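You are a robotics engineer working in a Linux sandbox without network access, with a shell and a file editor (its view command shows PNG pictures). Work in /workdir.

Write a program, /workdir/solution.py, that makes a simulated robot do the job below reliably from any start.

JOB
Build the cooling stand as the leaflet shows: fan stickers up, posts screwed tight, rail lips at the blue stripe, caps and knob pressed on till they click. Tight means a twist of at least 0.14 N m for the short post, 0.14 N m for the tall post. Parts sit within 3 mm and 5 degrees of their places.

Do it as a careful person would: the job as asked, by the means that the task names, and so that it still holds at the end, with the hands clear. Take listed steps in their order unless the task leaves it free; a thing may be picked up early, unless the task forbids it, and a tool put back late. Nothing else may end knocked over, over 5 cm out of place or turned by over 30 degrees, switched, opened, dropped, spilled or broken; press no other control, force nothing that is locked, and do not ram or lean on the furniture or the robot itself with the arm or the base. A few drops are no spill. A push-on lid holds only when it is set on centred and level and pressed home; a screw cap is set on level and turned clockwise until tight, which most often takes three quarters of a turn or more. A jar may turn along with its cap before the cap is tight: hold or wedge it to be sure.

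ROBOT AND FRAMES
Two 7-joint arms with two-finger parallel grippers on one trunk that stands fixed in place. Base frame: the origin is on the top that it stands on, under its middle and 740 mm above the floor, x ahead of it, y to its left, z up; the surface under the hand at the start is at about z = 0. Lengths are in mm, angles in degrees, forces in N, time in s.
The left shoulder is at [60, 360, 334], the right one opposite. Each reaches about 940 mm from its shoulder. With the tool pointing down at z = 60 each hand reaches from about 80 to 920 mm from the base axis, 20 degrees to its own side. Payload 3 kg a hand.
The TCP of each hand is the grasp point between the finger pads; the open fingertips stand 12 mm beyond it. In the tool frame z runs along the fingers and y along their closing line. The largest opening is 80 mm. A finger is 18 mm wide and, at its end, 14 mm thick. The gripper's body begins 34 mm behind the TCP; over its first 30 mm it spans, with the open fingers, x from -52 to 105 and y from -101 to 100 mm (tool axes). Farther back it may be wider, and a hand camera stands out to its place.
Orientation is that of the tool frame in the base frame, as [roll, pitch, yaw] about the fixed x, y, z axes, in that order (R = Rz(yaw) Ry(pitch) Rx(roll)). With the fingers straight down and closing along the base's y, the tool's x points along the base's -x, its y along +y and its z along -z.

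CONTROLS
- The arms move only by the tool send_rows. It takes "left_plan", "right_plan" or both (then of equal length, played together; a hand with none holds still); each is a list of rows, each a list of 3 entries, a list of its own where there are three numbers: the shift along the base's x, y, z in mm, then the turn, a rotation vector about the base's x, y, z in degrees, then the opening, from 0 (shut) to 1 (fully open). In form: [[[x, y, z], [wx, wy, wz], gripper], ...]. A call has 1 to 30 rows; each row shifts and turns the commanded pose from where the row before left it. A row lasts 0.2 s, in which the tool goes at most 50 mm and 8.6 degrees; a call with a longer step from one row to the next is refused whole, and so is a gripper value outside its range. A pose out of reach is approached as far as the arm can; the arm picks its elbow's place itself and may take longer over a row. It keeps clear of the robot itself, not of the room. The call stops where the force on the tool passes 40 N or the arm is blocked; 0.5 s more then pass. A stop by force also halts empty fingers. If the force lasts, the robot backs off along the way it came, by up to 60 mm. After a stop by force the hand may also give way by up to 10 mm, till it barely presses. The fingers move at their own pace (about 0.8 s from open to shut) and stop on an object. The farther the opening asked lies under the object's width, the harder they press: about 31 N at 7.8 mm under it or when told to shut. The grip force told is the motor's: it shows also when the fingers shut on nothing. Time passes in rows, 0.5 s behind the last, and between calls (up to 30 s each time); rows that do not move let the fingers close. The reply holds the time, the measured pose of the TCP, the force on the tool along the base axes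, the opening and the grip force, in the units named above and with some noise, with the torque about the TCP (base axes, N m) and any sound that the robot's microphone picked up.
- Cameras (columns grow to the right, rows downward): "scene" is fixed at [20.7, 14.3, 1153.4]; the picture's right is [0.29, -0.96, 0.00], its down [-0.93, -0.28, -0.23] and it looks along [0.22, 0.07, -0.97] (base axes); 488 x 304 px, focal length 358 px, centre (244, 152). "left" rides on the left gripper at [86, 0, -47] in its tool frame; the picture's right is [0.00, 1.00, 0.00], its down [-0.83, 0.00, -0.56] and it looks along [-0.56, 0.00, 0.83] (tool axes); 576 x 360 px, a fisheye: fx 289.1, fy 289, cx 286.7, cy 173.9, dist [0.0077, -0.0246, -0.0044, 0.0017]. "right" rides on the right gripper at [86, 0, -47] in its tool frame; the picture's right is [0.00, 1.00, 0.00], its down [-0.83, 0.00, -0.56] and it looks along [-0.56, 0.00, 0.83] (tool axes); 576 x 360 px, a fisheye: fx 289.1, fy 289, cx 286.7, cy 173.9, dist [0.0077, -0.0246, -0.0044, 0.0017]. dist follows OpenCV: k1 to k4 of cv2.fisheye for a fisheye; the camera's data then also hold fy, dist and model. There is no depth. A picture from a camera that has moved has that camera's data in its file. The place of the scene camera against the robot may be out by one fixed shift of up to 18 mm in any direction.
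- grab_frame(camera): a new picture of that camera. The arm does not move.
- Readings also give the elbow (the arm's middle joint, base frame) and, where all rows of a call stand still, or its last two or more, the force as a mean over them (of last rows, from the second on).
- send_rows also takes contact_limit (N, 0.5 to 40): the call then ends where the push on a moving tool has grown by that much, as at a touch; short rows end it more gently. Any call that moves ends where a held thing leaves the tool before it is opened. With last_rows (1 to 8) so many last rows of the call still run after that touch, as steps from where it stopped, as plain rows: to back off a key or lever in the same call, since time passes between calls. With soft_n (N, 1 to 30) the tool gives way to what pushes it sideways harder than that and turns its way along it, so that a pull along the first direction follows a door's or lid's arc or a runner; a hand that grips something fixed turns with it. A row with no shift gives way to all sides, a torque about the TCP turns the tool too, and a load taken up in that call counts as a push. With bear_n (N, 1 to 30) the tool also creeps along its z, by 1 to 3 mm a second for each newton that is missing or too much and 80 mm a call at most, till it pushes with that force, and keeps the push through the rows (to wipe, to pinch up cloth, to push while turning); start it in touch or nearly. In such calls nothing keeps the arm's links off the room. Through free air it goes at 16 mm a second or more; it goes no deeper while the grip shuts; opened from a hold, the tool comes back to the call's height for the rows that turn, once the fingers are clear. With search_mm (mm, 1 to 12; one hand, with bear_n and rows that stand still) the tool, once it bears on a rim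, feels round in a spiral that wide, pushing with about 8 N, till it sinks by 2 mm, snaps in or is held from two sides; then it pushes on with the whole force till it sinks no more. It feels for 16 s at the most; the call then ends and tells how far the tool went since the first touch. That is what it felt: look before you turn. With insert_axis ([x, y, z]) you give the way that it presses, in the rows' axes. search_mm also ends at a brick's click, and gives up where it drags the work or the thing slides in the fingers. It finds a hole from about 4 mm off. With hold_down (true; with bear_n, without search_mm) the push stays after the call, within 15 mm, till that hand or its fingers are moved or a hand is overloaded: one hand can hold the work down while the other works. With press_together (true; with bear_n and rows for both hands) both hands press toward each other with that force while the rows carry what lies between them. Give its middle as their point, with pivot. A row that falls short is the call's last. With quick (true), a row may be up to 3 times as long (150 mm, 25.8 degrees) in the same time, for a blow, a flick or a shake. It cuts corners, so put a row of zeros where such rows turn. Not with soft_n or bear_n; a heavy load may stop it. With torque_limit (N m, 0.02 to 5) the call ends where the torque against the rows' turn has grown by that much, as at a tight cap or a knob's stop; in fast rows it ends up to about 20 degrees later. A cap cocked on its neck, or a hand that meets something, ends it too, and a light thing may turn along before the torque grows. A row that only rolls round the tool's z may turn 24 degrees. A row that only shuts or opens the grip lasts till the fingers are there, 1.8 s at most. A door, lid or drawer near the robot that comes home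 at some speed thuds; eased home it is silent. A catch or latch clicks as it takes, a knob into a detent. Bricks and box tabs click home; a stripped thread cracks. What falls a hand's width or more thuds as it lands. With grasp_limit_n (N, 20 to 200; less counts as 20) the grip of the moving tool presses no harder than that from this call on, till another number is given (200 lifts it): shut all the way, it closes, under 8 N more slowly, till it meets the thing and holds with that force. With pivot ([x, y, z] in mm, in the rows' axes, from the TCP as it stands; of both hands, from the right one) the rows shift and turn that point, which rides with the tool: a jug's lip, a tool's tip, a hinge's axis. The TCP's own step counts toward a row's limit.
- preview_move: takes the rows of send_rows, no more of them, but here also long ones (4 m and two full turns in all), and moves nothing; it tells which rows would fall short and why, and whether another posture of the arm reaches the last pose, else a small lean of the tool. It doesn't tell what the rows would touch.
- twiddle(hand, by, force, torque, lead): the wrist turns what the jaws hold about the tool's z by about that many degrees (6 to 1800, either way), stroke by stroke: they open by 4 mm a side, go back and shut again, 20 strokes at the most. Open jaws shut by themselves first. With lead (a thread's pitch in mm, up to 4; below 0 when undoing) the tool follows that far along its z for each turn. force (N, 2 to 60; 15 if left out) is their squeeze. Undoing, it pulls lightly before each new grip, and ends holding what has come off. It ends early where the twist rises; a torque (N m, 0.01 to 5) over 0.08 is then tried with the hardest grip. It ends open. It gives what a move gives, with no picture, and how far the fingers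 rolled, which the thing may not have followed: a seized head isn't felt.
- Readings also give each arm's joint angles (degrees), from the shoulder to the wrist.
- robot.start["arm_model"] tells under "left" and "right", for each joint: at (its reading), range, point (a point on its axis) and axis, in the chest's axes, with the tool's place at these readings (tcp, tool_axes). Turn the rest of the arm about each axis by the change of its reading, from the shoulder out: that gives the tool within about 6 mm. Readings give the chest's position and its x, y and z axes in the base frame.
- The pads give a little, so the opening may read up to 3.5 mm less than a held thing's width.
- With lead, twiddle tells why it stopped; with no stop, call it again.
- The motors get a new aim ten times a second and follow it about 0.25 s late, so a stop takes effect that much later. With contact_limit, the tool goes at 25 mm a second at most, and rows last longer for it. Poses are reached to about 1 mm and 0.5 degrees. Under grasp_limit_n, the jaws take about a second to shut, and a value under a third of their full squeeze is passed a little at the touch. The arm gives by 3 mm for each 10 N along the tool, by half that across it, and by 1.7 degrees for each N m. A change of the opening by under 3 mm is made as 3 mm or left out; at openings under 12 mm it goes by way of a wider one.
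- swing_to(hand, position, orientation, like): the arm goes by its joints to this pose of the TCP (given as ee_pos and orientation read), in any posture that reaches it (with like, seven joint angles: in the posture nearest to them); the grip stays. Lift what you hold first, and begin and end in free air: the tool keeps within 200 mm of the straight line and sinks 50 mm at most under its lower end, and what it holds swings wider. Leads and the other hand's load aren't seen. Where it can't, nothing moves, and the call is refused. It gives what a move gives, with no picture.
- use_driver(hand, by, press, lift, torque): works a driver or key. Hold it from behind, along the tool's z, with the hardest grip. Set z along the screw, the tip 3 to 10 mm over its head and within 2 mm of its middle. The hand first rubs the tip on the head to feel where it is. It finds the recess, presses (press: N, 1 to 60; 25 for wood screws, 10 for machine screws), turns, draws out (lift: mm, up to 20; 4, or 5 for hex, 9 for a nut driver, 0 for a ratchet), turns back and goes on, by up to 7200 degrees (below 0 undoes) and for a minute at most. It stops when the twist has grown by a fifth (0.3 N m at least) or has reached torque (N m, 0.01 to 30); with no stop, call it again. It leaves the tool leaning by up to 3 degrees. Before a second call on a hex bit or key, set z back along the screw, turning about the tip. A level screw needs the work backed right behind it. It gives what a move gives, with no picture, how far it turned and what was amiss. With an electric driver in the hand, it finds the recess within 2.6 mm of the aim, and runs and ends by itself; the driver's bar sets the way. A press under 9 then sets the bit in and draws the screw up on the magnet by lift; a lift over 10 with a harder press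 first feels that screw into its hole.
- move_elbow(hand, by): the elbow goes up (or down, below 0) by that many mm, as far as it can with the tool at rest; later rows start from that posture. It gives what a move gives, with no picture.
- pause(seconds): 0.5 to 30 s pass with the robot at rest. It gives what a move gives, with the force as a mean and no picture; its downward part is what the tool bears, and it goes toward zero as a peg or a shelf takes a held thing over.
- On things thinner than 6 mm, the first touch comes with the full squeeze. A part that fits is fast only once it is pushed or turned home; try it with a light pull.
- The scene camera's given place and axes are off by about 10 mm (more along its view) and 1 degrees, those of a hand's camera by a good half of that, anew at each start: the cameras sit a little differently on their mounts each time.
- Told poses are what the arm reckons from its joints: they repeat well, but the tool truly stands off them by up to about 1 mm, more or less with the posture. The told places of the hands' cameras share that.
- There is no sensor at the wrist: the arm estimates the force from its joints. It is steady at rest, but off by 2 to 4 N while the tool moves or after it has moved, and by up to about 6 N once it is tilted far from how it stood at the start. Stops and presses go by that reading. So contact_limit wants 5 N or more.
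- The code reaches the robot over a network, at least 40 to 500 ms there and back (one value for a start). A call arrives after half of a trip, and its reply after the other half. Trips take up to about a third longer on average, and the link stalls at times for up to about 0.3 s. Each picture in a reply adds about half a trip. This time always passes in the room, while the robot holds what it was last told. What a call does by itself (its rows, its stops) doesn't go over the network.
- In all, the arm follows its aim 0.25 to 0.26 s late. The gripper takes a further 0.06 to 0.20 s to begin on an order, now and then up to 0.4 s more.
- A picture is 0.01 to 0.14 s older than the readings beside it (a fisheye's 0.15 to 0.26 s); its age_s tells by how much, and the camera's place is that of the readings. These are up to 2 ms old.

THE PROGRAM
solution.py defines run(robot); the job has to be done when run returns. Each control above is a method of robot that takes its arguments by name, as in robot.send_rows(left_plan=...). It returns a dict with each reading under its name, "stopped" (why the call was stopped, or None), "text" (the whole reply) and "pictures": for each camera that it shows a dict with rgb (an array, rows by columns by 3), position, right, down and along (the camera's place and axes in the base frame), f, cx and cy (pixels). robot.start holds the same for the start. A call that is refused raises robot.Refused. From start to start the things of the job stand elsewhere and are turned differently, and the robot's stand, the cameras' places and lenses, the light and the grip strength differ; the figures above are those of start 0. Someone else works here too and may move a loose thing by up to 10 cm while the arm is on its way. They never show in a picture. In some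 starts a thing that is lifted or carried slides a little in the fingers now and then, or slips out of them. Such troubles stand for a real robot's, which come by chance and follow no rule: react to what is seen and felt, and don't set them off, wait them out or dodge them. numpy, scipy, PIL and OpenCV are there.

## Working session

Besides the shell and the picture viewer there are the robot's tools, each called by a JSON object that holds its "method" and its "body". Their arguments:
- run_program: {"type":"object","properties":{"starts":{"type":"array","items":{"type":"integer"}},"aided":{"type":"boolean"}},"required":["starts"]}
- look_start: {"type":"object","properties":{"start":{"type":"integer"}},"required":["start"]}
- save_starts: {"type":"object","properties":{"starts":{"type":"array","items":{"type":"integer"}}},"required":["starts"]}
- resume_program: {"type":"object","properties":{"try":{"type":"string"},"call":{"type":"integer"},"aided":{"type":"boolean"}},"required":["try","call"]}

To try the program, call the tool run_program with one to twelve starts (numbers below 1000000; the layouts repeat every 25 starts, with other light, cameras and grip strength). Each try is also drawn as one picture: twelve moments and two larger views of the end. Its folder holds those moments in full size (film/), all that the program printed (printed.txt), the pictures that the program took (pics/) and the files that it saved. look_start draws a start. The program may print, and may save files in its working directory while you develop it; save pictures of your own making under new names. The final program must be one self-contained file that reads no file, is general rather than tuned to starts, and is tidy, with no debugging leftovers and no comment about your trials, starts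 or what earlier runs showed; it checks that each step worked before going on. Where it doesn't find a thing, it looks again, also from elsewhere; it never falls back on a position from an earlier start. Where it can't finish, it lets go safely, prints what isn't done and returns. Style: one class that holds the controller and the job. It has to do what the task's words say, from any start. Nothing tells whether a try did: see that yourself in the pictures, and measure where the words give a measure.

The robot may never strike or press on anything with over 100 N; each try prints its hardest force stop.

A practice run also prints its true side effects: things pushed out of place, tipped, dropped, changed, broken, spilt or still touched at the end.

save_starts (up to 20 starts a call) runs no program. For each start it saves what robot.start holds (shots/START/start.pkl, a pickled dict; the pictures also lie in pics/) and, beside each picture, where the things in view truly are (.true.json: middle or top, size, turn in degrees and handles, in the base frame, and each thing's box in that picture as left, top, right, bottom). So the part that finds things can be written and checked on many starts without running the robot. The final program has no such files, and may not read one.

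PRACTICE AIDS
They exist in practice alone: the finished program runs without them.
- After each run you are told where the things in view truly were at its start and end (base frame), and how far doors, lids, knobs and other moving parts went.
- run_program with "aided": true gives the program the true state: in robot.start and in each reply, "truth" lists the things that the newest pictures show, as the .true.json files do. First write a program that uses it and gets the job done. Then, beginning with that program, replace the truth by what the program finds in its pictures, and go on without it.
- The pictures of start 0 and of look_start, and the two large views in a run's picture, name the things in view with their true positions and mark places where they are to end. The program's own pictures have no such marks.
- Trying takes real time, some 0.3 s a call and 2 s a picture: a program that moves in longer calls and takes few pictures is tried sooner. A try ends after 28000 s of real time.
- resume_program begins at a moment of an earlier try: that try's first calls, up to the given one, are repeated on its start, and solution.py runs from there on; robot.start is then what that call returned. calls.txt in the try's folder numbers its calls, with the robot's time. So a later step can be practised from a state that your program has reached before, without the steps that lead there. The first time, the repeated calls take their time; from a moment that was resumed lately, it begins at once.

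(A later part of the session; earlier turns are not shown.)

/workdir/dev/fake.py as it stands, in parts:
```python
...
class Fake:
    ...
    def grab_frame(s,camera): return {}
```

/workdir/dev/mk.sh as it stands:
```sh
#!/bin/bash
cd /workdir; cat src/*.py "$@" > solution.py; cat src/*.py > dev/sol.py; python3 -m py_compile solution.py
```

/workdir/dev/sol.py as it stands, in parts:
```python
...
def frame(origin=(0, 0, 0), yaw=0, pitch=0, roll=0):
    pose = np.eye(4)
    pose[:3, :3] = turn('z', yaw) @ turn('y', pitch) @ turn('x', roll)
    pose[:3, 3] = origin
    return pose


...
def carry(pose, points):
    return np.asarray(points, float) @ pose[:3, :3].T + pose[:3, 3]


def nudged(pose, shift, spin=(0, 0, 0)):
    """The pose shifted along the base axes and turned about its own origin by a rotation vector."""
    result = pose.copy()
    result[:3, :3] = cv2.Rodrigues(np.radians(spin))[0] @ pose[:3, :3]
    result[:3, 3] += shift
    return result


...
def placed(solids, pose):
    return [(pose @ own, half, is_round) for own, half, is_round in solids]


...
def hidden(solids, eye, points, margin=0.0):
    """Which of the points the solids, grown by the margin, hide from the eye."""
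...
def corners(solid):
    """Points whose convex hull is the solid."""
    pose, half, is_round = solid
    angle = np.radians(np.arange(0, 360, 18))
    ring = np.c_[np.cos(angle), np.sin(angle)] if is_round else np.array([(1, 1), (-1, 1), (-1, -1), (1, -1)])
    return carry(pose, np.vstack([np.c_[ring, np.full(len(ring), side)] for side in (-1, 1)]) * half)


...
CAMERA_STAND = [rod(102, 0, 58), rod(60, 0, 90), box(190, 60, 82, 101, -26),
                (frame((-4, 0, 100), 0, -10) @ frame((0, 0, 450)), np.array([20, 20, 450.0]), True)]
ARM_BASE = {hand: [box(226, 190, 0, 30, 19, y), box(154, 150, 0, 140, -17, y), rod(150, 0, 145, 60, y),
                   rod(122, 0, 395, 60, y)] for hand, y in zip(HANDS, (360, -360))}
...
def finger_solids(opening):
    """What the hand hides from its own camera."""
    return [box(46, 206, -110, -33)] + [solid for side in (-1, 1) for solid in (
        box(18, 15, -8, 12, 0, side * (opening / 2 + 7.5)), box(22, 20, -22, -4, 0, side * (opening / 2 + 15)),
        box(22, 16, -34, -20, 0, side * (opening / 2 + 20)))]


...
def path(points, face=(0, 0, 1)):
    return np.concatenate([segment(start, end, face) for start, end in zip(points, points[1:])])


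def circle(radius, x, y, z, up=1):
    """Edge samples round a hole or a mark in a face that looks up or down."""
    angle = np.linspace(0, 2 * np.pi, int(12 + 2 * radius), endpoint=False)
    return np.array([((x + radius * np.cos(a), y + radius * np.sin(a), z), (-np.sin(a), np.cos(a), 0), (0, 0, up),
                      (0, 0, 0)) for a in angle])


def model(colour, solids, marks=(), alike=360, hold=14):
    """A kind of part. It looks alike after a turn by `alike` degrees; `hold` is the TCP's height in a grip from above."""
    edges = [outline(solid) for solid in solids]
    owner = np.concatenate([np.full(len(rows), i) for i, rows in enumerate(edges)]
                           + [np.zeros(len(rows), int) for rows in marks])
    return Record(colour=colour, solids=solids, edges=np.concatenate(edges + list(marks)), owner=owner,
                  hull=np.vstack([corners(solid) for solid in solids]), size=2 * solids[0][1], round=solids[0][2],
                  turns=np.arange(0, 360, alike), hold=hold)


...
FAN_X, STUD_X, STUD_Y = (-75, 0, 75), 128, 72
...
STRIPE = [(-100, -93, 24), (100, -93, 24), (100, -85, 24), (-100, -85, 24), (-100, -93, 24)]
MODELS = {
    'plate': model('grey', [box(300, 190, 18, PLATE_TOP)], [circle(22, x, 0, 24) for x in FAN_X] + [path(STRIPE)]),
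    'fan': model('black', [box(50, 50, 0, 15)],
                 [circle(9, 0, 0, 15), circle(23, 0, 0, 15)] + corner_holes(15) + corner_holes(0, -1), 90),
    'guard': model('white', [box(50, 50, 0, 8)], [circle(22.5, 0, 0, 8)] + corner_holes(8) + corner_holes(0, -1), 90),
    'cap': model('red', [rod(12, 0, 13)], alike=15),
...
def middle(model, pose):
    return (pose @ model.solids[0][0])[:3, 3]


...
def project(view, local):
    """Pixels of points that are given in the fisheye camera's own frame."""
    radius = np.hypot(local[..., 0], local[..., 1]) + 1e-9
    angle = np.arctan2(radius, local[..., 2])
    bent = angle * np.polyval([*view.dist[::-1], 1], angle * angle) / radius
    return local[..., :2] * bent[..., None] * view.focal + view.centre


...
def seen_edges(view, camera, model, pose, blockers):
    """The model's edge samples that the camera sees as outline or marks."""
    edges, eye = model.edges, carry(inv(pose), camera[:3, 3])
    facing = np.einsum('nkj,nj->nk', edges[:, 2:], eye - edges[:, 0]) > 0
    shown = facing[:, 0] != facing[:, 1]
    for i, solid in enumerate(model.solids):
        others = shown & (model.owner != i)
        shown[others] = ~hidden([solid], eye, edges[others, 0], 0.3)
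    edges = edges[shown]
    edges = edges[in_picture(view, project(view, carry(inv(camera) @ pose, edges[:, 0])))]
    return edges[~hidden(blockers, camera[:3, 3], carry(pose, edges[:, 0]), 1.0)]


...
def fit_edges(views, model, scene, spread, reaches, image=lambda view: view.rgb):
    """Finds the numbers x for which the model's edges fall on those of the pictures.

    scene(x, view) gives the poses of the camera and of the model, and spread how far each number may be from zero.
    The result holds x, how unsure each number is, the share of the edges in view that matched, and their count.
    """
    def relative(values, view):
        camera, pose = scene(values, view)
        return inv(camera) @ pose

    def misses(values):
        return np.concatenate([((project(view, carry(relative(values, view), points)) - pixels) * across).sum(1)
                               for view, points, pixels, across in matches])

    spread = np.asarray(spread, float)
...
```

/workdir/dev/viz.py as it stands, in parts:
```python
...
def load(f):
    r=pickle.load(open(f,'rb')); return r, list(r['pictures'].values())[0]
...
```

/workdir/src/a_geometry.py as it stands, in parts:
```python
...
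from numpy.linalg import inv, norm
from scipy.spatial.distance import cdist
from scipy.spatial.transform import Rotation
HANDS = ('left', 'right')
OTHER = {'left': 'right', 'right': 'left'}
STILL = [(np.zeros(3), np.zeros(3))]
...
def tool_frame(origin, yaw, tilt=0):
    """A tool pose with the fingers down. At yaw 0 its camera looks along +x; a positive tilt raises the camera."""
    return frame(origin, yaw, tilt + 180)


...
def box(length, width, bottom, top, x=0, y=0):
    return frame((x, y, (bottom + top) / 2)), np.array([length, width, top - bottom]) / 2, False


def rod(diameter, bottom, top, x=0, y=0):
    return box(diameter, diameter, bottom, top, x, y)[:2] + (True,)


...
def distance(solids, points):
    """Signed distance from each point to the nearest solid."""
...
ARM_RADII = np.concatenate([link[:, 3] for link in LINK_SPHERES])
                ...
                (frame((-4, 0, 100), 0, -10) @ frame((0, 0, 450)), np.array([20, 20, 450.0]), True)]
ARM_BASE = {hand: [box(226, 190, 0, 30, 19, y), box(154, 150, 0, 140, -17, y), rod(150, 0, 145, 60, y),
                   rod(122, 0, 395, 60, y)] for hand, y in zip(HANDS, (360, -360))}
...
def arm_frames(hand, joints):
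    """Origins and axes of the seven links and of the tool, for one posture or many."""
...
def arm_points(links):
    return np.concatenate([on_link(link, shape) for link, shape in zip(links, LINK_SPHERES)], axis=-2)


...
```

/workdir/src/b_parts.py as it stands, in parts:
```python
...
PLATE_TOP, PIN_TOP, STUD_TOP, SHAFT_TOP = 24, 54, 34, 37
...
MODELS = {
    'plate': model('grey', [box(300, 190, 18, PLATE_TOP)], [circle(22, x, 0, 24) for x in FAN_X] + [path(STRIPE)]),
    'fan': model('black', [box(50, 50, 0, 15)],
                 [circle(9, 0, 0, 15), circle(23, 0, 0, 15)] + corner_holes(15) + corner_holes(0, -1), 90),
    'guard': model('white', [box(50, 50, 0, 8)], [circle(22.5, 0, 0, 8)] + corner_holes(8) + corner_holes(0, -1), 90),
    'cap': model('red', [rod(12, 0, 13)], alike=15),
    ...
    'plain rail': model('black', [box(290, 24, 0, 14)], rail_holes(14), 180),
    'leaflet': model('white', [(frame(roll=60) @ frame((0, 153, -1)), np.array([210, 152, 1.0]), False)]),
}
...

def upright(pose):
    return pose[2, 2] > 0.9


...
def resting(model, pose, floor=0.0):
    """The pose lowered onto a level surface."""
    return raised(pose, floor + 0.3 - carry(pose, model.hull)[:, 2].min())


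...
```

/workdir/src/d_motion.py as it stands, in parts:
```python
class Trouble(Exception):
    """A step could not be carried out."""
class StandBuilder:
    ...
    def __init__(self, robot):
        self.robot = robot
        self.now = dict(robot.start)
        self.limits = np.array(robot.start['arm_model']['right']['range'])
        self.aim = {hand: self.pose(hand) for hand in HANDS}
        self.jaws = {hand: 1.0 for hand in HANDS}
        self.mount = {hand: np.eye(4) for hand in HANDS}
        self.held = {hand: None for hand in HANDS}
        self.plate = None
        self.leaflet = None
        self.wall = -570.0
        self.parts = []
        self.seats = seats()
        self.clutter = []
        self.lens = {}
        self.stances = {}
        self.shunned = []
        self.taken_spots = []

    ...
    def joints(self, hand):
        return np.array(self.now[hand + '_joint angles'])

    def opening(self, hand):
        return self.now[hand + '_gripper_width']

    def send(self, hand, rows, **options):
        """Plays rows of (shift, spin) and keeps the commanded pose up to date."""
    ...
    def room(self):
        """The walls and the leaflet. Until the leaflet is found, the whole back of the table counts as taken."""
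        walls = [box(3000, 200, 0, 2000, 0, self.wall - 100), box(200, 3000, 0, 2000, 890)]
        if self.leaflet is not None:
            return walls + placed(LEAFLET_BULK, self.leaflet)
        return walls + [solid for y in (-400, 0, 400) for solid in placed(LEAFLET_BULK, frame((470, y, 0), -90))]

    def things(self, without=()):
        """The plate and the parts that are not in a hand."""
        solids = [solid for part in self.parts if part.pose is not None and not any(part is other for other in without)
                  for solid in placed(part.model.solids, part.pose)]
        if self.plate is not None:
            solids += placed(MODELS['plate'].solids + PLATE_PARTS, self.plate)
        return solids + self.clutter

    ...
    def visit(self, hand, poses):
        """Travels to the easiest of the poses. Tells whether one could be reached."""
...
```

View /workdir/m.png

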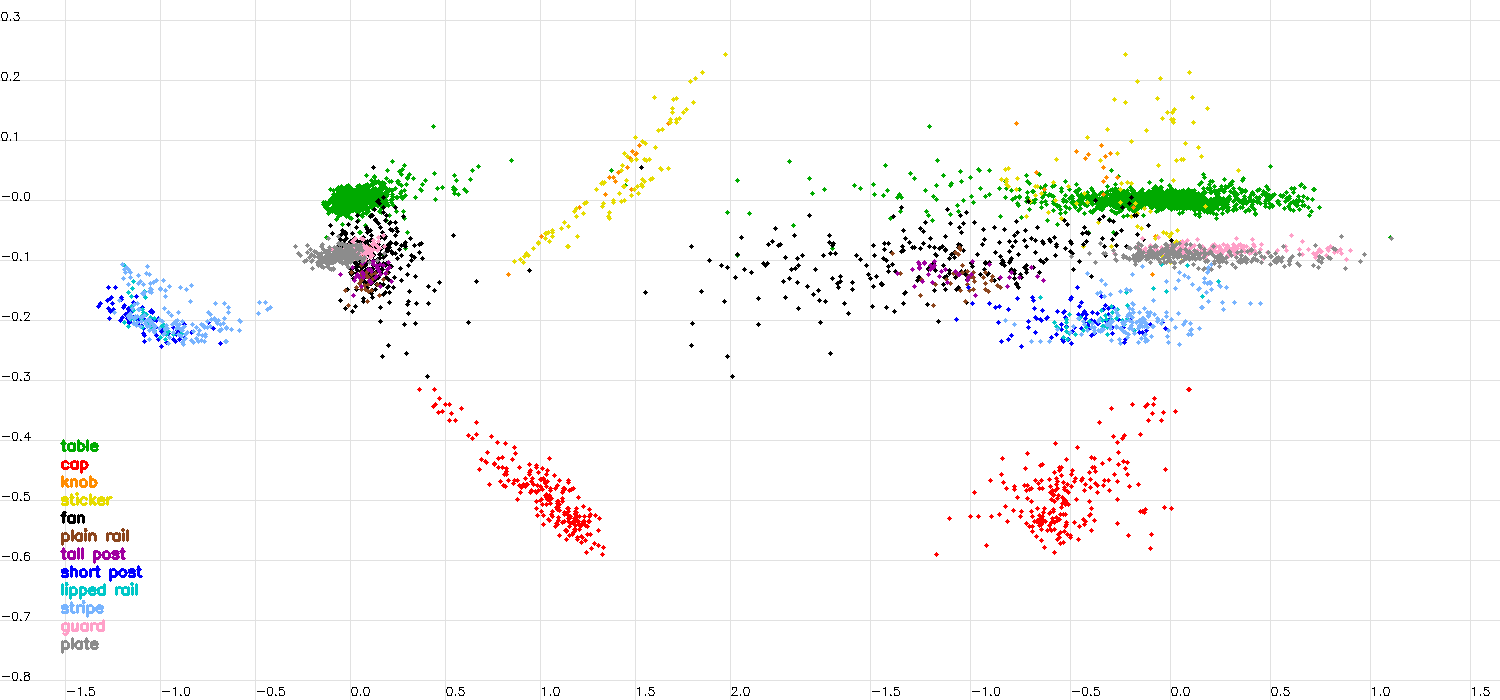

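```bash
cd /workdir; cp src/c_pictures.py dev/old_c.py; cat > src/c_pictures.py <<'E'
# ---------------------------------------------------------------------------------------------------- pictures

MAP_CORNER, MAP_SIZE, MAP_STEP = np.array([-80.0, -900.0]), (420, 900), 2.0
COLOURS = ('green', 'grey', 'black', 'red', 'orange', 'blue')


def project(view, local):
    """Pixels of points that are given in the fisheye camera's own frame."""
    radius = np.hypot(local[..., 0], local[..., 1]) + 1e-9
    angle = np.arctan2(radius, local[..., 2])
    bent = angle * np.polyval([*view.dist[::-1], 1], angle * angle) / radius
    return local[..., :2] * bent[..., None] * view.focal + view.centre


def in_picture(view, pixels, border=4):
    size = np.array(view.rgb.shape[1::-1])
    return ((pixels > border) & (pixels < size - border)).all(-1) & (norm(pixels - view.centre, axis=-1) < 290 - border)


def in_sight(view, points, blockers=()):
    """The pixels of points in the base frame, and which of them the camera sees."""
    pixels = project(view, carry(inv(view.camera), points))
    seen = in_picture(view, pixels)
    seen[seen] = ~hidden(view.blockers + list(blockers), view.camera[:3, 3], points[seen], 1.0)
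    return pixels, seen


def sample(image, pixels, how=cv2.INTER_LINEAR):
    spots = pixels.reshape(len(pixels), -1, 2).astype(np.float32)
    return cv2.remap(image, spots, None, how).reshape(pixels.shape[:-1] + image.shape[2:])


def blurred(image, width):
    return cv2.GaussianBlur(image, (0, 0), width)


def ramp(values, zero, one):
    return np.clip((values - zero) / (one - zero), 0, 1)


def tints(rgb, blur):
    """Greenness, warmth and lightness of each pixel. Shade changes only the last, sunlight hardly the first."""
    red, green, blue = np.moveaxis(np.log(blurred(rgb, blur) + 6), -1, 0)
    return np.dstack([green - (red + blue) / 2, red - blue, (red + green + blue) / 3])


def table_tint(view):
    """The tints of the table in a picture that shows mostly table."""
    pixels, seen = in_sight(view, np.array(list(itertools.product(range(0, 700, 12), range(-540, 560, 12), [0.0]))))
    values = sample(tints(view.rgb, 2), pixels[seen])
    return np.median(values[values[:, 0] > np.percentile(values[:, 0], 45)], axis=0)


def colour_maps(rgb, table):
    """How much each pixel belongs to each of the COLOURS, judged against the table."""
    greenness, warmth, light = np.moveaxis(tints(rgb, 0.9) - table.astype(np.float32), -1, 0)
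    plain = ramp(warmth, -0.55, -0.3) * ramp(warmth, 0.75, 0.45)
    green = plain * ramp(greenness, -0.065, -0.03)
    weight = (blurred(green, 1.5) > 0.8) + np.float32(1e-3)
    shade = light - blurred(light * weight, 15) / blurred(weight, 15)
    neutral, dark = plain * ramp(greenness, -0.32, -0.22), ramp(shade, -0.25, -0.55)
    black = neutral * np.maximum(dark * (1 - green), ramp(shade, -0.7, -1.0))
    return dict(green=np.maximum(green - black, 0), grey=neutral * (1 - green) * (1 - dark), black=black,
                red=ramp(greenness, -0.2, -0.34) * ramp(warmth, 0.15, 0.4), blue=ramp(warmth, -0.3, -0.65),
                orange=ramp(greenness, -0.28, -0.16) * ramp(warmth, 0.7, 1.0))


def top_view(views, height):
    """The colours of a level plane on the map's grid, drawn from the views that look down on it most steeply."""
    grid = np.full(MAP_SIZE + (3,), float(height))
    grid[..., :2] = MAP_CORNER + MAP_STEP * np.moveaxis(np.indices(MAP_SIZE), 0, -1)
    total, colours = np.full(MAP_SIZE, 1e-6, np.float32), dict.fromkeys(COLOURS, 0)
    for view in views:
        coarse = grid[1::3, 1::3].reshape(-1, 3)
        ray = view.camera[:3, 3] - coarse
        weight = in_sight(view, coarse)[1] * ramp(ray[:, 2] / norm(ray, axis=1), 0.4, 1) ** 4 * 400 / norm(ray, axis=1)
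        weight = cv2.erode(weight.reshape(MAP_SIZE[0] // 3, -1).astype(np.float32), None)
        weight, pixels = cv2.resize(weight, MAP_SIZE[::-1]), project(view, carry(inv(view.camera), grid))
        total += weight
        colours = {name: colours[name] + weight * sample(view.colours[name], pixels) for name in COLOURS}
    return {name: colours[name] / (total + 1e-3) for name in COLOURS}


def stencil(solids, pose, grown=0):
    """The ground that the solids cover, as a small map round the pose's origin."""
    outlines = [carry(pose, corners(solid))[:, 1::-1] - pose[1::-1, 3] for solid in solids]
    half = int(np.abs(np.vstack(outlines)).max() / MAP_STEP) + 16
    mask = np.zeros((2 * half + 1,) * 2, np.uint8)
    for points in outlines:
        cv2.fillConvexPoly(mask, cv2.convexHull(np.int32(16 * (points / MAP_STEP + half))), 1, shift=4)
    return (cv2.distanceTransform(1 - mask, cv2.DIST_L2, 3) * MAP_STEP <= grown).astype(np.float32)


def mean_under(colour, mask):
    return cv2.filter2D(colour, -1, mask / mask.sum(), borderType=cv2.BORDER_CONSTANT)


def best_places(poses, match, count, apart):
    """The best few places for any of the poses, as (score, pose). match(pose) rates every cell of the map."""
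    scores = np.array([match(pose) for pose in poses])
    best, places = scores.max(0), []
    for _ in range(count):
        cell = np.unravel_index(best.argmax(), MAP_SIZE)
        pose = poses[scores[(..., *cell)].argmax()].copy()
        pose[:2, 3] = MAP_CORNER + MAP_STEP * np.array(cell)
        places.append((float(best[cell]), pose))
        cv2.circle(best, (int(cell[1]), int(cell[0])), int(apart / MAP_STEP), -1, -1)
    return places


def altered(pose, x, pivot=None):
    """The pose moved by three shifts and three turns, along the axes of a pivot frame or else of its own."""
    pivot = pose if pivot is None else pivot
    return pivot @ nudged(np.eye(4), x[:3], x[3:6]) @ inv(pivot) @ pose


def seen_edges(view, camera, model, pose, blockers):
    """The model's edge samples that the camera sees as outline or marks."""
    edges, eye = model.edges, carry(inv(pose), camera[:3, 3])
    facing = np.einsum('nkj,nj->nk', edges[:, 2:], eye - edges[:, 0]) > 0
    shown = facing[:, 0] != facing[:, 1]
    for i, solid in enumerate(model.solids):
        others = shown & (model.owner != i)
        shown[others] = ~hidden([solid], eye, edges[others, 0], 0.3)
    edges = edges[shown]
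    edges = edges[in_picture(view, project(view, carry(inv(camera) @ pose, edges[:, 0])))]
    return edges[~hidden(view.blockers + list(blockers), camera[:3, 3], carry(pose, edges[:, 0]), 1.0)]


def edge_pixels(view, relative, edges):
    """Where the edge samples lie in the picture, and which way they run there."""
    pixels = project(view, carry(relative, edges[:, 0]))
    along = project(view, carry(relative, edges[:, 0] + 0.1 * edges[:, 1])) - pixels
    return pixels, along / (norm(along, axis=1, keepdims=True) + 1e-9)


def find_edges(view, relative, edges, reach):
    """Looks across each edge sample for a step in the picture. Gives its pixel, the way across, and if it was found."""
    pixels, along = edge_pixels(view, relative, edges)
    across = along[:, ::-1] * [1, -1]
    steps = np.arange(-reach - 1.5, reach + 1.6, 0.5)
    spots = (pixels[:, None, None] + steps[:, None, None] * across[:, None, None]
             + np.array([-1.5, -0.5, 0.5, 1.5])[:, None] * along[:, None, None])
    strip = sample(view.rgb, spots, cv2.INTER_CUBIC).mean(2)
    slope, steps = norm(strip[:, 3:] - strip[:, :-3], axis=2), steps[:-3] + 0.75
    peaks = (slope[:, 1:-1] >= slope[:, :-2]) & (slope[:, 1:-1] >= slope[:, 2:])
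    best = (slope[:, 1:-1] * peaks * np.exp(-0.5 * (steps[1:-1] / reach) ** 2)).argmax(1)
    rows = np.arange(len(edges))
    before, top, after = (slope[rows, best + k] for k in range(3))
    offset = steps[best + 1] + np.clip(0.25 * (before - after) / (before - 2 * top + after - 1e-9), -0.5, 0.5)
    return pixels + offset[:, None] * across, across, peaks[rows, best] & (top > 7)


def gradients(rgb):
    """The products xx, xy and yy of the picture's gradient, summed over its channels."""
    dx, dy = (cv2.Sobel(blurred(rgb, 0.7), -1, *order) / 8 for order in ((1, 0), (0, 1)))
    return np.dstack([(dx * dx).sum(2), (dx * dy).sum(2), (dy * dy).sum(2)])


def vote(views, model, scene, spread, blockers):
    """Rough numbers for fit_edges, by trial: those that lay the model's edges on the sharpest steps."""
    x, chance = np.zeros(len(spread)), np.random.default_rng(0)
    for width in (1, 0.35, 0.12):
        moves = np.vstack([0 * x, chance.normal(0, width, (1500, len(x)))])
        votes = [np.zeros((1, len(moves)))]
        for view in views:
            camera, pose = scene(x, view)
            edges = seen_edges(view, camera, model, pose, blockers)
            edges = edges[::1 + len(edges) // 200]
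            if not len(edges):
                continue
            pixels, along = edge_pixels(view, inv(camera) @ pose, edges)
            slopes = np.stack([100 * (project(view, carry(np.linalg.solve(*scene(x + step / 100, view)), edges[:, 0]))
                                      - pixels) for step in np.diag(spread)], axis=1)
            blur = np.clip(0.15 * width * np.sqrt((slopes ** 2).sum((1, 2)).mean()), 0.3, 4)
            products = sample(blurred(view.gradients, blur), pixels[:, None] + moves @ slopes)
            u, v = along.T
            across, lengthwise = (np.sqrt(np.abs(products @ weights.T[..., None]))[..., 0] for weights in (
                np.array([v * v, -2 * u * v, u * u]), np.array([u * u, 2 * u * v, v * v])))
            strength = np.maximum(across - 0.7 * lengthwise, 0)
            votes.append(strength / (strength + 3))
        away = ((x / np.maximum(spread, 1e-9) + moves) ** 2).sum(1)
        x = x + moves[(np.vstack(votes).mean(0) - 0.003 * away).argmax()] * spread
    return x


def fit_edges(views, model, scene, spread, blockers=(), reaches=None):
    """Finds the numbers x for which the model's edges fall on those of the pictures.

    scene(x, view) gives the poses of the camera and of the model, and spread how far each number may be from zero.
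    The fit starts from a vote, or else from zero with the given reaches in pixels.
    The result holds x, how unsure each number is, the share of the edges in view that matched, and their count.
    """
    def misses(values):
        return np.concatenate([((project(view, carry(np.linalg.solve(*scene(values, view)), points)) - pixels)
                                * across).sum(1) for view, points, pixels, across in matches])

    spread = np.asarray(spread, float)
    free = np.diag(spread)[spread > 0]
    x = 0 * spread if reaches else vote(views, model, scene, spread, blockers)
    for reach in reaches or (3, 2, 2):
        matches, count = [], 0
        for view in views:
            camera, pose = scene(x, view)
            edges = seen_edges(view, camera, model, pose, blockers)
            if len(edges):
                pixels, across, found = find_edges(view, inv(camera) @ pose, edges, reach)
                matches.append((view, edges[found, 0], pixels[found], across[found]))
                count += len(edges)
        if not count:
            return Record(x=0 * x, doubt=spread, share=0.0, count=0)
        miss = misses(x)
        slopes = np.stack([(misses(x + 0.01 * step) - miss) / 0.01 for step in free], axis=1)
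        here, move, scale = x[spread > 0] / spread[spread > 0], np.zeros(len(free)), max(reach / 4, 0.4)
        for softness in (3, 2, 1.5, 1, 1, 1):
            weights = 1 / (1 + ((miss + slopes @ move) / (softness * scale)) ** 2) / (3 * scale) ** 2
            certainty = slopes.T @ (slopes * weights[:, None]) + np.eye(len(free))
            move = -np.linalg.solve(certainty, slopes.T @ (weights * miss) + here)
        x = x + move @ free
    return Record(x=x, doubt=np.sqrt(np.diag(inv(certainty))) @ free, share=(np.abs(misses(x)) < 1).sum() / count,
                  count=count)


def filled(views, model, pose, blockers=()):
    """The share of the model's body in view that shows its colours."""
    values = []
    for view in views:
        pixels, seen = in_sight(view, carry(pose, model.body), blockers)
        if seen.any():
            values.append(sum(sample(view.colours[name], pixels[seen]) for name in model.colours))
    return float(np.minimum(np.concatenate(values), 1).mean()) if values else 0.0


def fit_pose(views, model, pose, spread, pivot=None, blockers=()):
    """Fits a model near a pose; the spread is along the pivot's axes, by default those of the base at its middle."""
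    pivot = frame(middle(model, pose)) if pivot is None else pivot
    fit = fit_edges(views, model, lambda x, view: (view.camera, altered(pose, x, pivot)), spread, blockers)
    fit.pose = altered(pose, fit.x, pivot)
    fit.filled = filled(views, model, fit.pose, blockers)
    fit.score = fit.share * fit.filled
    return fit


E
python3 - <<'E'
p='/workdir/src/b_parts.py'; s=open(p).read()
s=s.replace("def model(colour, solids,","def model(colours, solids,").replace("return Record(colour=colour, solids=solids, edges=","""pose, half, is_round = solids[0]
    body = np.array(list(itertools.product(*[np.linspace(-0.7, 0.7, int(np.clip(size / 2, 3, 9))) for size in half])))
    body = carry(pose, body[(norm(body[:, :2], axis=1) < 0.75) | (not is_round)] * half)
    return Record(colours=colours.split(), solids=solids, body=body, edges=""")
s=s.replace("'fan': model('black'","'fan': model('black orange'").replace("model('white'","model('grey'")
s=s.replace("[circle(22, x, 0, 24) for x in FAN_X] + [path(STRIPE)]),","[circle(22, x, 0, 24) for x in FAN_X] + [path(STRIPE), path(RIM)]),")
s=s.replace("MODELS = {","RIM = [(-149.6, -94.6, 23.8), (149.6, -94.6, 23.8), (149.6, 94.6, 23.8), (-149.6, 94.6, 23.8), (-149.6, -94.6, 23.8)]\nMODELS = {")
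open(p,'w').write(s)
E
cd dev; ./mk.sh; cat > data.py <<'E'
import sys,time; sys.path.insert(0,'/workdir/dev')
import numpy as np, pickle, cv2
from sol import *
from viz import grid
np.set_printoptions(suppress=True,precision=2,linewidth=190)
NAMES={'small fan':'fan','fan guard':'guard','pin cap':'cap','speed knob':'knob','cooler plate':'plate'}
def mkview(r,hand,mount=np.eye(4),table=None):
    p=r['pictures'][hand]; told=np.eye(4); told[:3,:3]=np.array([p['right'],p['down'],p['along']]).T; told[:3,3]=p['position']
    ro,pi,ya=r[hand+'_orientation']; tool=frame(r[hand+'_ee_pos'],ya,pi,ro)
    v=Record(hand=hand,rgb=p['rgb'].astype(np.float32),told=told,camera=told@mount,tool=tool,focal=np.array([p['f'],p['fy']]),centre=np.array([p['cx'],p['cy']]),dist=list(p['dist']),
       blockers=placed(finger_solids(r[hand+'_gripper_width']),tool)+CAMERA_STAND+ARM_BASE['left']+ARM_BASE['right'],tag=r.get('tag'),r=r)
    v.gradients=gradients(v.rgb); v.table=table_tint(v) if table is None else table; v.colours=colour_maps(v.rgb,v.table)
    return v
cal=pickle.load(open('/workdir/dev/cal.pkl','rb'))
def dataset(n,calibrated=True):
    st,log,truth=pickle.load(open(f'/workdir/runs/008_start{n}/data.pkl','rb')); V=[]; tab={}
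    for r in log:
        h=r['hand']; V.append(mkview(r,h,cal[n,h][1] if calibrated else np.eye(4),tab.get(h))); tab[h]=V[-1].table
    return st,V,truth
PAL=dict(green=(60,130,60),grey=(230,230,230),black=(160,0,160),red=(0,0,255),orange=(0,170,255),blue=(255,80,0))
def paint(c): return np.clip(sum(c[k][...,None]*np.array(PAL[k]) for k in PAL),0,255).astype(np.uint8)
def overlay(v,items,scale=3,crop=(150,130,430,360),gamma=.75):
    im=(255*(np.clip(v.rgb[:,:,::-1],0,255)/255)**gamma).astype(np.uint8)
    im=cv2.resize(im,None,fx=scale,fy=scale,interpolation=cv2.INTER_CUBIC)
    for m,P,bl in items:
        e=seen_edges(v,v.camera,m,P,bl)
        for p in project(v,carry(inv(v.camera)@P,e[:,0])): cv2.circle(im,tuple(np.round(((p+.5)*scale-.5)*4).astype(int)),3,(0,255,255),-1,shift=2)
    if crop: im=im[int(crop[1]*scale):int(crop[3]*scale),int(crop[0]*scale):int(crop[2]*scale)]
    return im[::-1,::-1].copy()
E
cat > t19.py <<'E'
from data import *
ims=[]
for n in (1,4,13,14,22,23):
    st,V,T=dataset(n); t0=time.time(); c=top_view([v for v in V if v.tag=='survey'],10); print(time.time()-t0); ims.append(paint(c)[::-1,::-1])
cv2.imwrite('/workdir/m.png',grid(ims,2))
E
python3 t19.py
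```

```text
0.7268803119659424
0.5845723152160645
0.5790619850158691
0.5881214141845703
0.5861508846282959
0.6090967655181885
```

View /workdir/m.png

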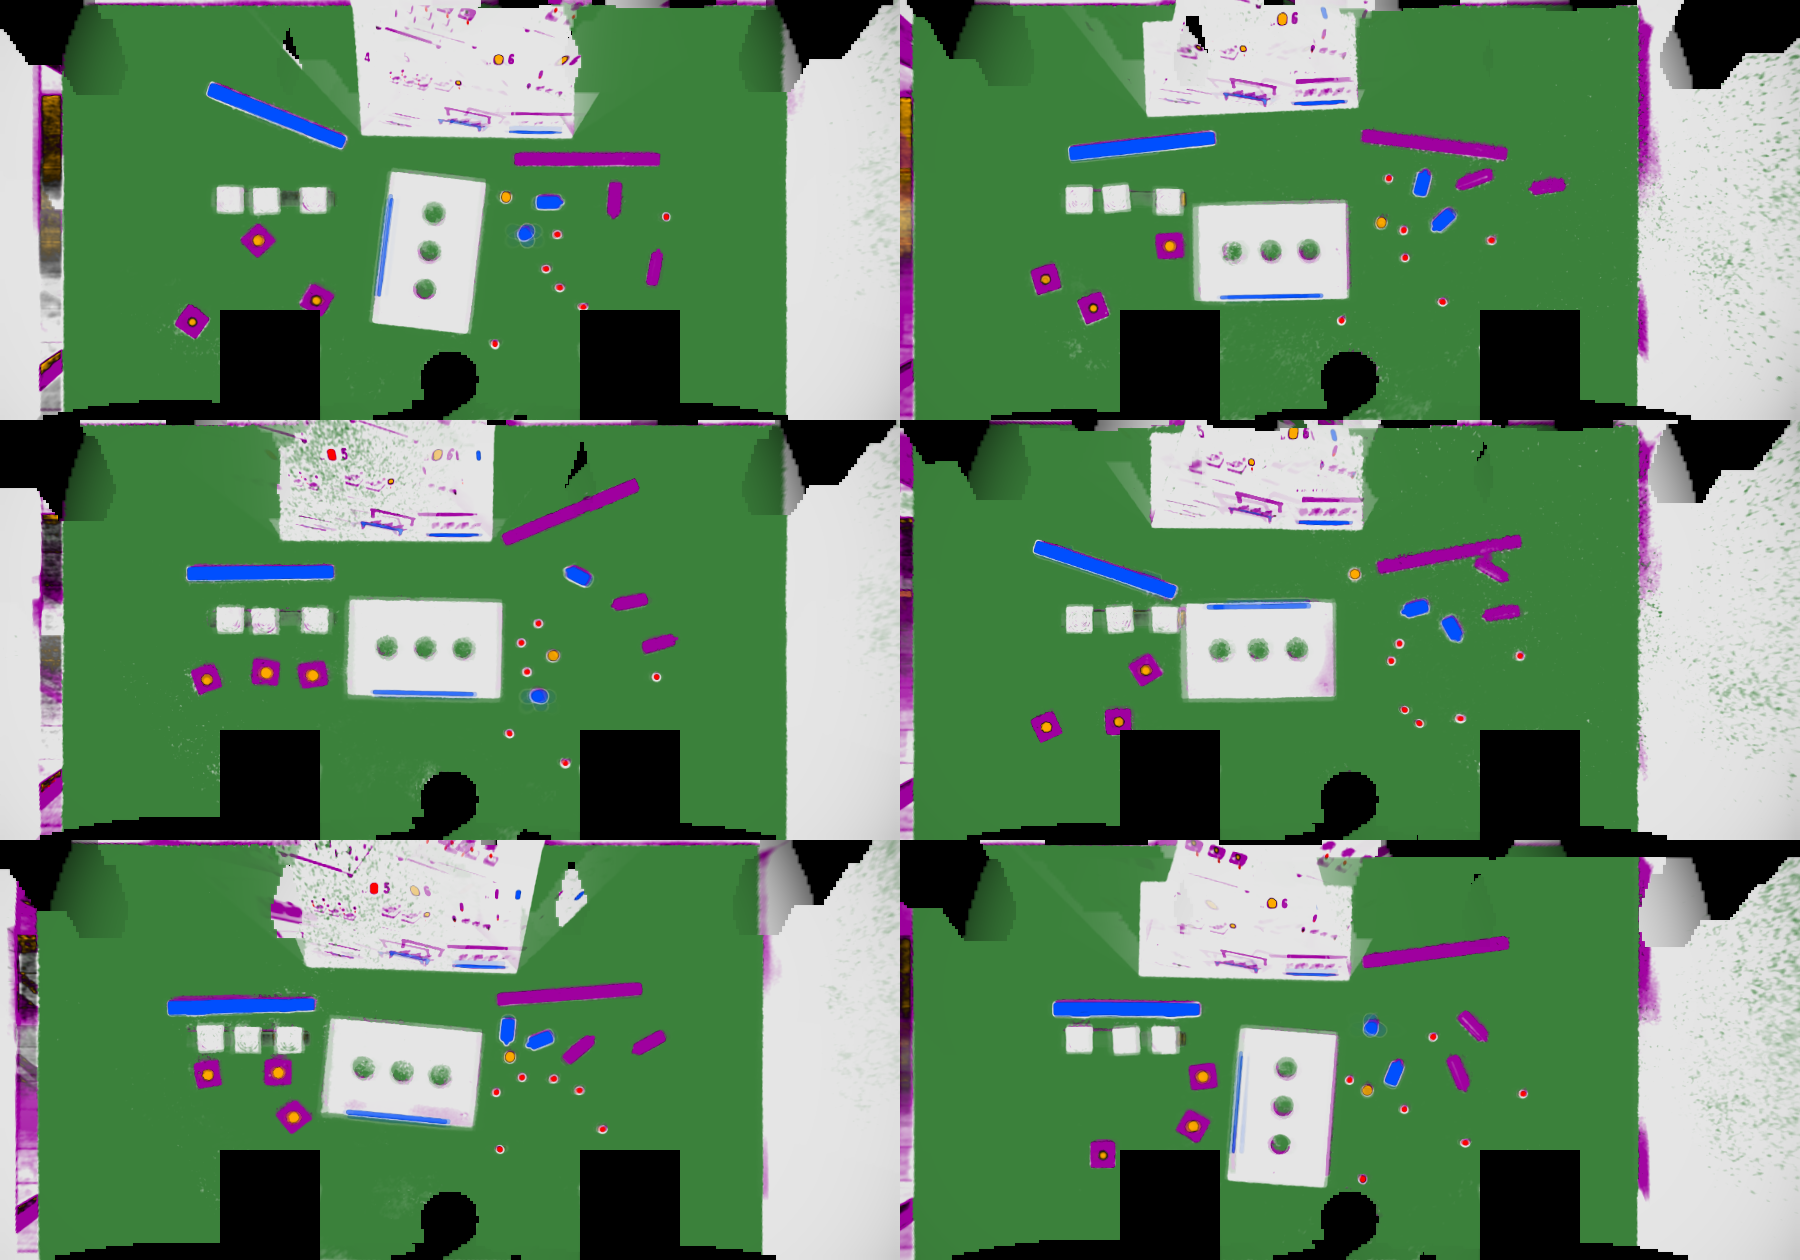

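```bash
cd /workdir/dev; cat > t20.py <<'E'
from data import *
ims=[]
st,V,T=dataset(1); S=[v for v in V if v.tag=='survey']
for i,sy in ((0,1),(3,1),(4,-1),(7,-1)):
    v=S[i]; s=1.3
    a,b=np.meshgrid(np.arange(260,-100,-1/s),np.arange(170,-170,-1/s),indexing='ij'); g=np.dstack([a,b+360*sy,0*a])
    im=sample(v.rgb,project(v,carry(inv(v.camera),g)),cv2.INTER_CUBIC); im=(255*(np.clip(im[:,:,::-1],0,255)/255)**.6).astype(np.uint8).copy()
    P=lambda x,y:(int((170-y)*s),int((260-x)*s))
    cv2.circle(im,P(60,0),int(75*s),(0,255,255),1); cv2.rectangle(im,P(132,95),P(-94,-95),(0,0,255),1)
    for x in range(-50,251,50): cv2.putText(im,str(x),P(x,170),0,.4,(0,255,255))
    ims.append(im)
cv2.imwrite('/workdir/m.png',grid(ims,4))
E
python3 t20.py
```

```text
(no output)
```

View /workdir/m.png

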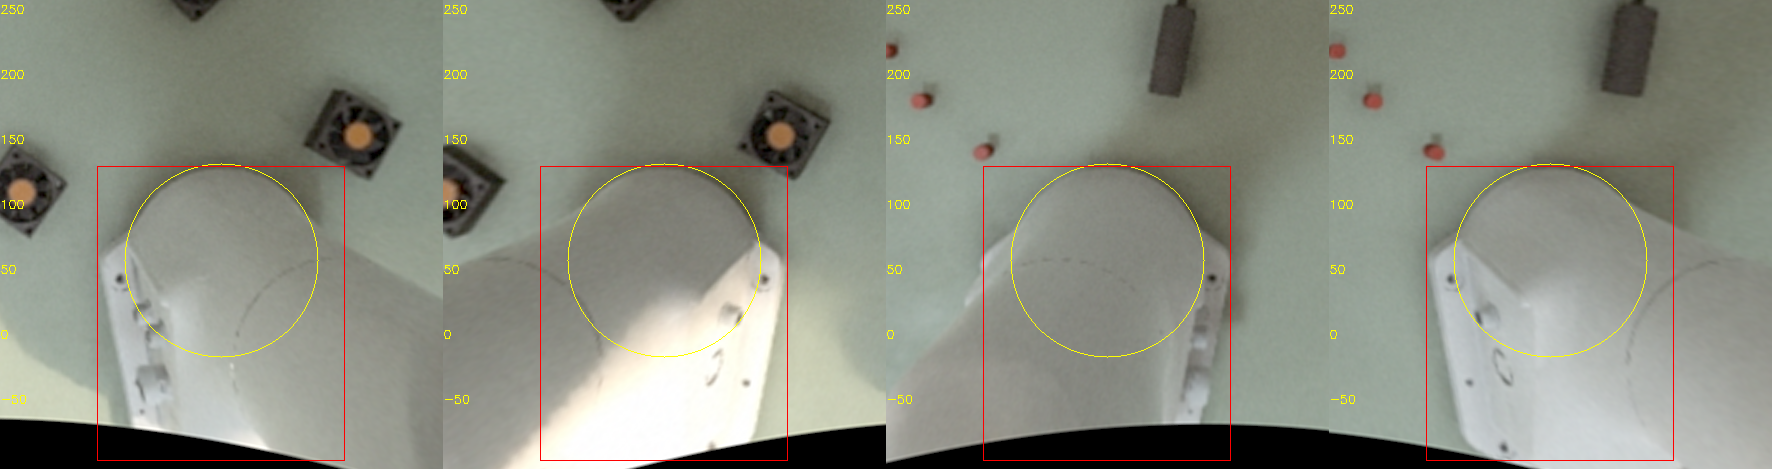

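```bash
cd /workdir; sed -i 's/box(226, 190, 0, 30, 19, y)/box(166, 190, 0, 30, -11, y)/' src/a_geometry.py; sed -i 's/^from scipy.spatial.distance/from scipy.optimize import least_squares\nfrom scipy.spatial.distance/' src/a_geometry.py
python3 - <<'E'
p='/workdir/src/b_parts.py'; s=open(p).read()
i=s.index("    'leaflet': model("); j=s.index("}",i); s=s[:i]+s[j:]
s=s.replace("def upright(pose):",'''def resting_poses(kind):
    """The poses in which a part may lie on the table, over the middle of the base frame."""
    model = MODELS[kind]
    step = 3 if model.size[0] > 100 else 15
    poses = [frame(yaw=yaw) for yaw in range(0, 360 // len(model.turns), step)]
    if 'post' in kind:
        poses += [frame(yaw=yaw, pitch=90) for yaw in range(0, 360, step)]
    return [resting(model, nudged(pose, -middle(model, pose))) for pose in poses]


def upright(pose):''')
open(p,'w').write(s)
p='/workdir/src/c_pictures.py'; s=open(p).read()
s=s.replace('''    """The ground that the solids cover, as a small map round the pose's origin."""
    outlines = [carry(pose, corners(solid))[:, 1::-1] - pose[1::-1, 3] for solid in solids]''','''    """The ground that the solids cover, as a small map round the origin."""
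    outlines = [carry(pose, corners(solid))[:, 1::-1] for solid in solids]''')
s=s.replace('''        pose = poses[scores[(..., *cell)].argmax()].copy()
        pose[:2, 3] = MAP_CORNER + MAP_STEP * np.array(cell)
''','''        pose = nudged(poses[scores[(..., *cell)].argmax()], (*MAP_CORNER + MAP_STEP * np.array(cell), 0))
''')
s=s.replace('''def project(view, local):''','''def viewpoint(target, yaw, tilt, away):
    """The tool pose from which the hand's camera looks at a target from some way off."""
    pose = tool_frame(target, yaw, tilt)
    return pose @ frame(-np.array([86, 0, -47]) - away * np.array([-0.56, 0, 0.83]))


def project(view, local):''')
s=s.replace("COLOURS = (","""SURVEY = {'left': ((220, 540), (450, 500), (450, 150), (220, 100)),
          'right': ((220, -430), (450, -430), (450, -80), (220, -80))}
COLOURS = (""")
open(p,'w').write(s)
p='/workdir/src/d_motion.py'; s=open(p).read()
s=s.replace("        self.lens = {}\n","        self.lens = {}\n        self.tint = {}\n")
s=s.replace("self.mount = {hand: np.eye(4) for hand in HANDS}","self.mount = {}")
open(p,'w').write(s)
E
cat > src/e_seeing.py <<'E'

    # ------------------------------------------------------------------------------------------ finding things

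    def look(self, hand):
        """A picture from a hand's camera at rest, with the camera's pose and what stands in its way."""
        self.send(hand, STILL)
        picture = self.robot.grab_frame(camera=hand)['pictures'][hand]
        told = frame(picture['position'])
        told[:3, :3] = np.array([picture['right'], picture['down'], picture['along']]).T
        tool = told @ inv(self.lens.setdefault(hand, inv(self.pose(hand)) @ told))
        blockers = placed(finger_solids(self.opening(hand)), tool) + CAMERA_STAND + ARM_BASE['left'] + ARM_BASE['right']
        for arm in HANDS:
            points = arm_points(arm_frames(arm, self.joints(arm)))
            blockers += [rod(2 * r, z - r, z + r, x, y) for (x, y, z), r in zip(points, ARM_RADII) if z < told[2, 3]]
        blockers += placed([box(150, 206, -110, 12, 30)], self.pose(OTHER[hand]))
        view = Record(rgb=picture['rgb'].astype(np.float32), focal=np.array([picture['f'], picture['fy']]),
                      centre=np.array([picture['cx'], picture['cy']]), dist=list(picture['dist']), told=told,
                      camera=told @ self.mount.get(hand, np.eye(4)), tool=tool, blockers=blockers)
        if hand not in self.tint:
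            self.tint[hand] = table_tint(view)
        view.colours, view.gradients = colour_maps(view.rgb, self.tint[hand]), gradients(view.rgb)
        return view

    def look_at(self, hand, target, yaws, tilt, away):
        """A list with one picture of the target, or with none if the arm cannot get there."""
        return [self.look(hand)] if self.visit(hand, [viewpoint(target, yaw, tilt, away) for yaw in yaws]) else []

    def find_plate(self, views):
        """The plate is a grey slab with table round it and a blue stripe along one side."""
        colours, plate = top_view(views, PLATE_TOP), MODELS['plate']
        seated = [solid for seat in self.seats if seat.done for solid in placed(seat.part.model.solids, seat.pose)]

        def match(pose):
            inside = stencil(plate.solids, pose)
            rim = stencil(plate.solids, pose, 24) - stencil(plate.solids, pose, 6)
            stripe = stencil([box(200, 14, 0, 1, 0, -89)], pose)
            return (mean_under(colours['green'], rim) + mean_under(colours['grey'] + colours['black'], inside)
                    + 0.5 * mean_under(colours['blue'], stripe))

        score, pose = best_places([frame(yaw=yaw) for yaw in range(0, 360, 4)], match, 1, 0)[0]
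        if score < 1.3:
            raise Trouble('the plate was not found')
        return max((fit_pose(views, plate, way, (4, 4, 0, 0, 0, 1.5), blockers=placed(seated, way))
                    for way in (pose, pose @ frame(yaw=180))), key=lambda fit: fit.share).pose

    def calibrate(self, hand, views):
        """Works out how the hand's camera really sits on its mount, from pictures of the plate from several sides."""
        plate, spread = MODELS['plate'], np.array([10, 10, 0, 0, 0, 3, 6, 6, 8, 1, 1, 1.0])
        start, side = self.find_plate(views), 1 if hand == 'right' else -1
        self.place_plate(start)
        for yaw, tilt, away in ((0, 0, 230), (60, 25, 260), (120, 0, 230), (180, 0, 230), (-60, 0, 230)):
            views = views + self.look_at(hand, carry(start, (0, 0, PLATE_TOP)), side * yaw + np.array([0, -20, 20]),
                                         tilt, away)
        marks = []
        for view in views:
            fit = fit_pose([view], plate, start, (12, 12, 6, 0.5, 0.5, 1.5))
            if fit.share > 0.45 and fit.count > 250:
                points = seen_edges(view, view.camera, plate, fit.pose, ())[::10, 0]
                marks.append((view, points, project(view, carry(inv(view.camera) @ fit.pose, points))))

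        def scene(x, view):
            return altered(view.told, x[6:]), altered(start, x[:6])

        def misses(x):
            return np.concatenate([(project(view, carry(np.linalg.solve(*scene(x * spread, view)), points))
                                    - pixels).ravel() for view, points, pixels in marks] + [x])

        rough = least_squares(misses, 0 * spread, loss='cauchy', f_scale=2).x * spread
        fit = fit_edges(views, plate, lambda x, view: scene(rough + x, view), spread, reaches=(5, 4, 3, 2, 2))
        if fit.share < 0.55 or fit.doubt[6:9].max() > 1:
            raise Trouble(f'the {hand} camera could not be calibrated')
        self.mount[hand] = altered(np.eye(4), (rough + fit.x)[6:])
        for view in views:
            view.camera = view.told @ self.mount[hand]
        return views

    def place_plate(self, pose):
        """Notes where the plate is; what is seated on it goes with it."""
        self.plate = pose
        for seat in self.seats:
            if seat.done:
                seat.part.pose = pose @ seat.pose

    def find_furniture(self, views):
        """The leaflet's front edge, and the wall just beyond the table's right edge."""
        green = top_view(views, 0)['green']

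        def match(pose):
            front, sheet = stencil([box(420, 24, 0, 1, 0, -14)], pose), stencil([box(420, 40, 0, 1, 0, 22)], pose)
            sides = stencil([box(26, 30, 0, 1, x, 10) for x in (-226, 226)], pose)
            return (mean_under(green, front) + mean_under(green, sides)) / 2 - mean_under(green, sheet)

        score, pose = best_places([frame(yaw=yaw) for yaw in range(-134, -45, 2)], match, 1, 0)[0]
        if score > 0.6:
            self.leaflet = pose
        self.wall = min(-570, MAP_CORNER[1] + MAP_STEP * np.argmax(green[130:260].mean(0) > 0.6) - 35)

    def floor_under(self, spot):
        """The height of whatever a loose part would lie on there."""
        solids = self.things([part for part in self.parts if not part.seated])
        return max([0.0] + [carry(solid[0], [0, 0, solid[1][2]])[2] for solid in solids if solid[1][0] > 14
                            and distance([solid], np.array([[*spot[:2], solid[0][2, 3]]]))[0] < 0])

    def find_parts(self, views):
        """Lists the loose parts afresh, large ones first, so that small ones are not seen in them."""
        self.parts = [part for part in self.parts if part.seated]
        colours = top_view(views, 12)
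        ground = MAP_CORNER + MAP_STEP * np.moveaxis(np.indices(MAP_SIZE), 0, -1)
        taken = stencil_on_map(self.room()[:2] + placed([box(440, 300, 0, 1, 0, 145)], self.leaflet_or_back()))
        for kind in ('lipped rail', 'plain rail', 'fan', 'guard', 'tall post', 'short post', 'knob', 'cap'):
            model, wanted = MODELS[kind], sum(seat.kind == kind and not seat.done for seat in self.seats)
E
echo
```

```text
(no output)
```

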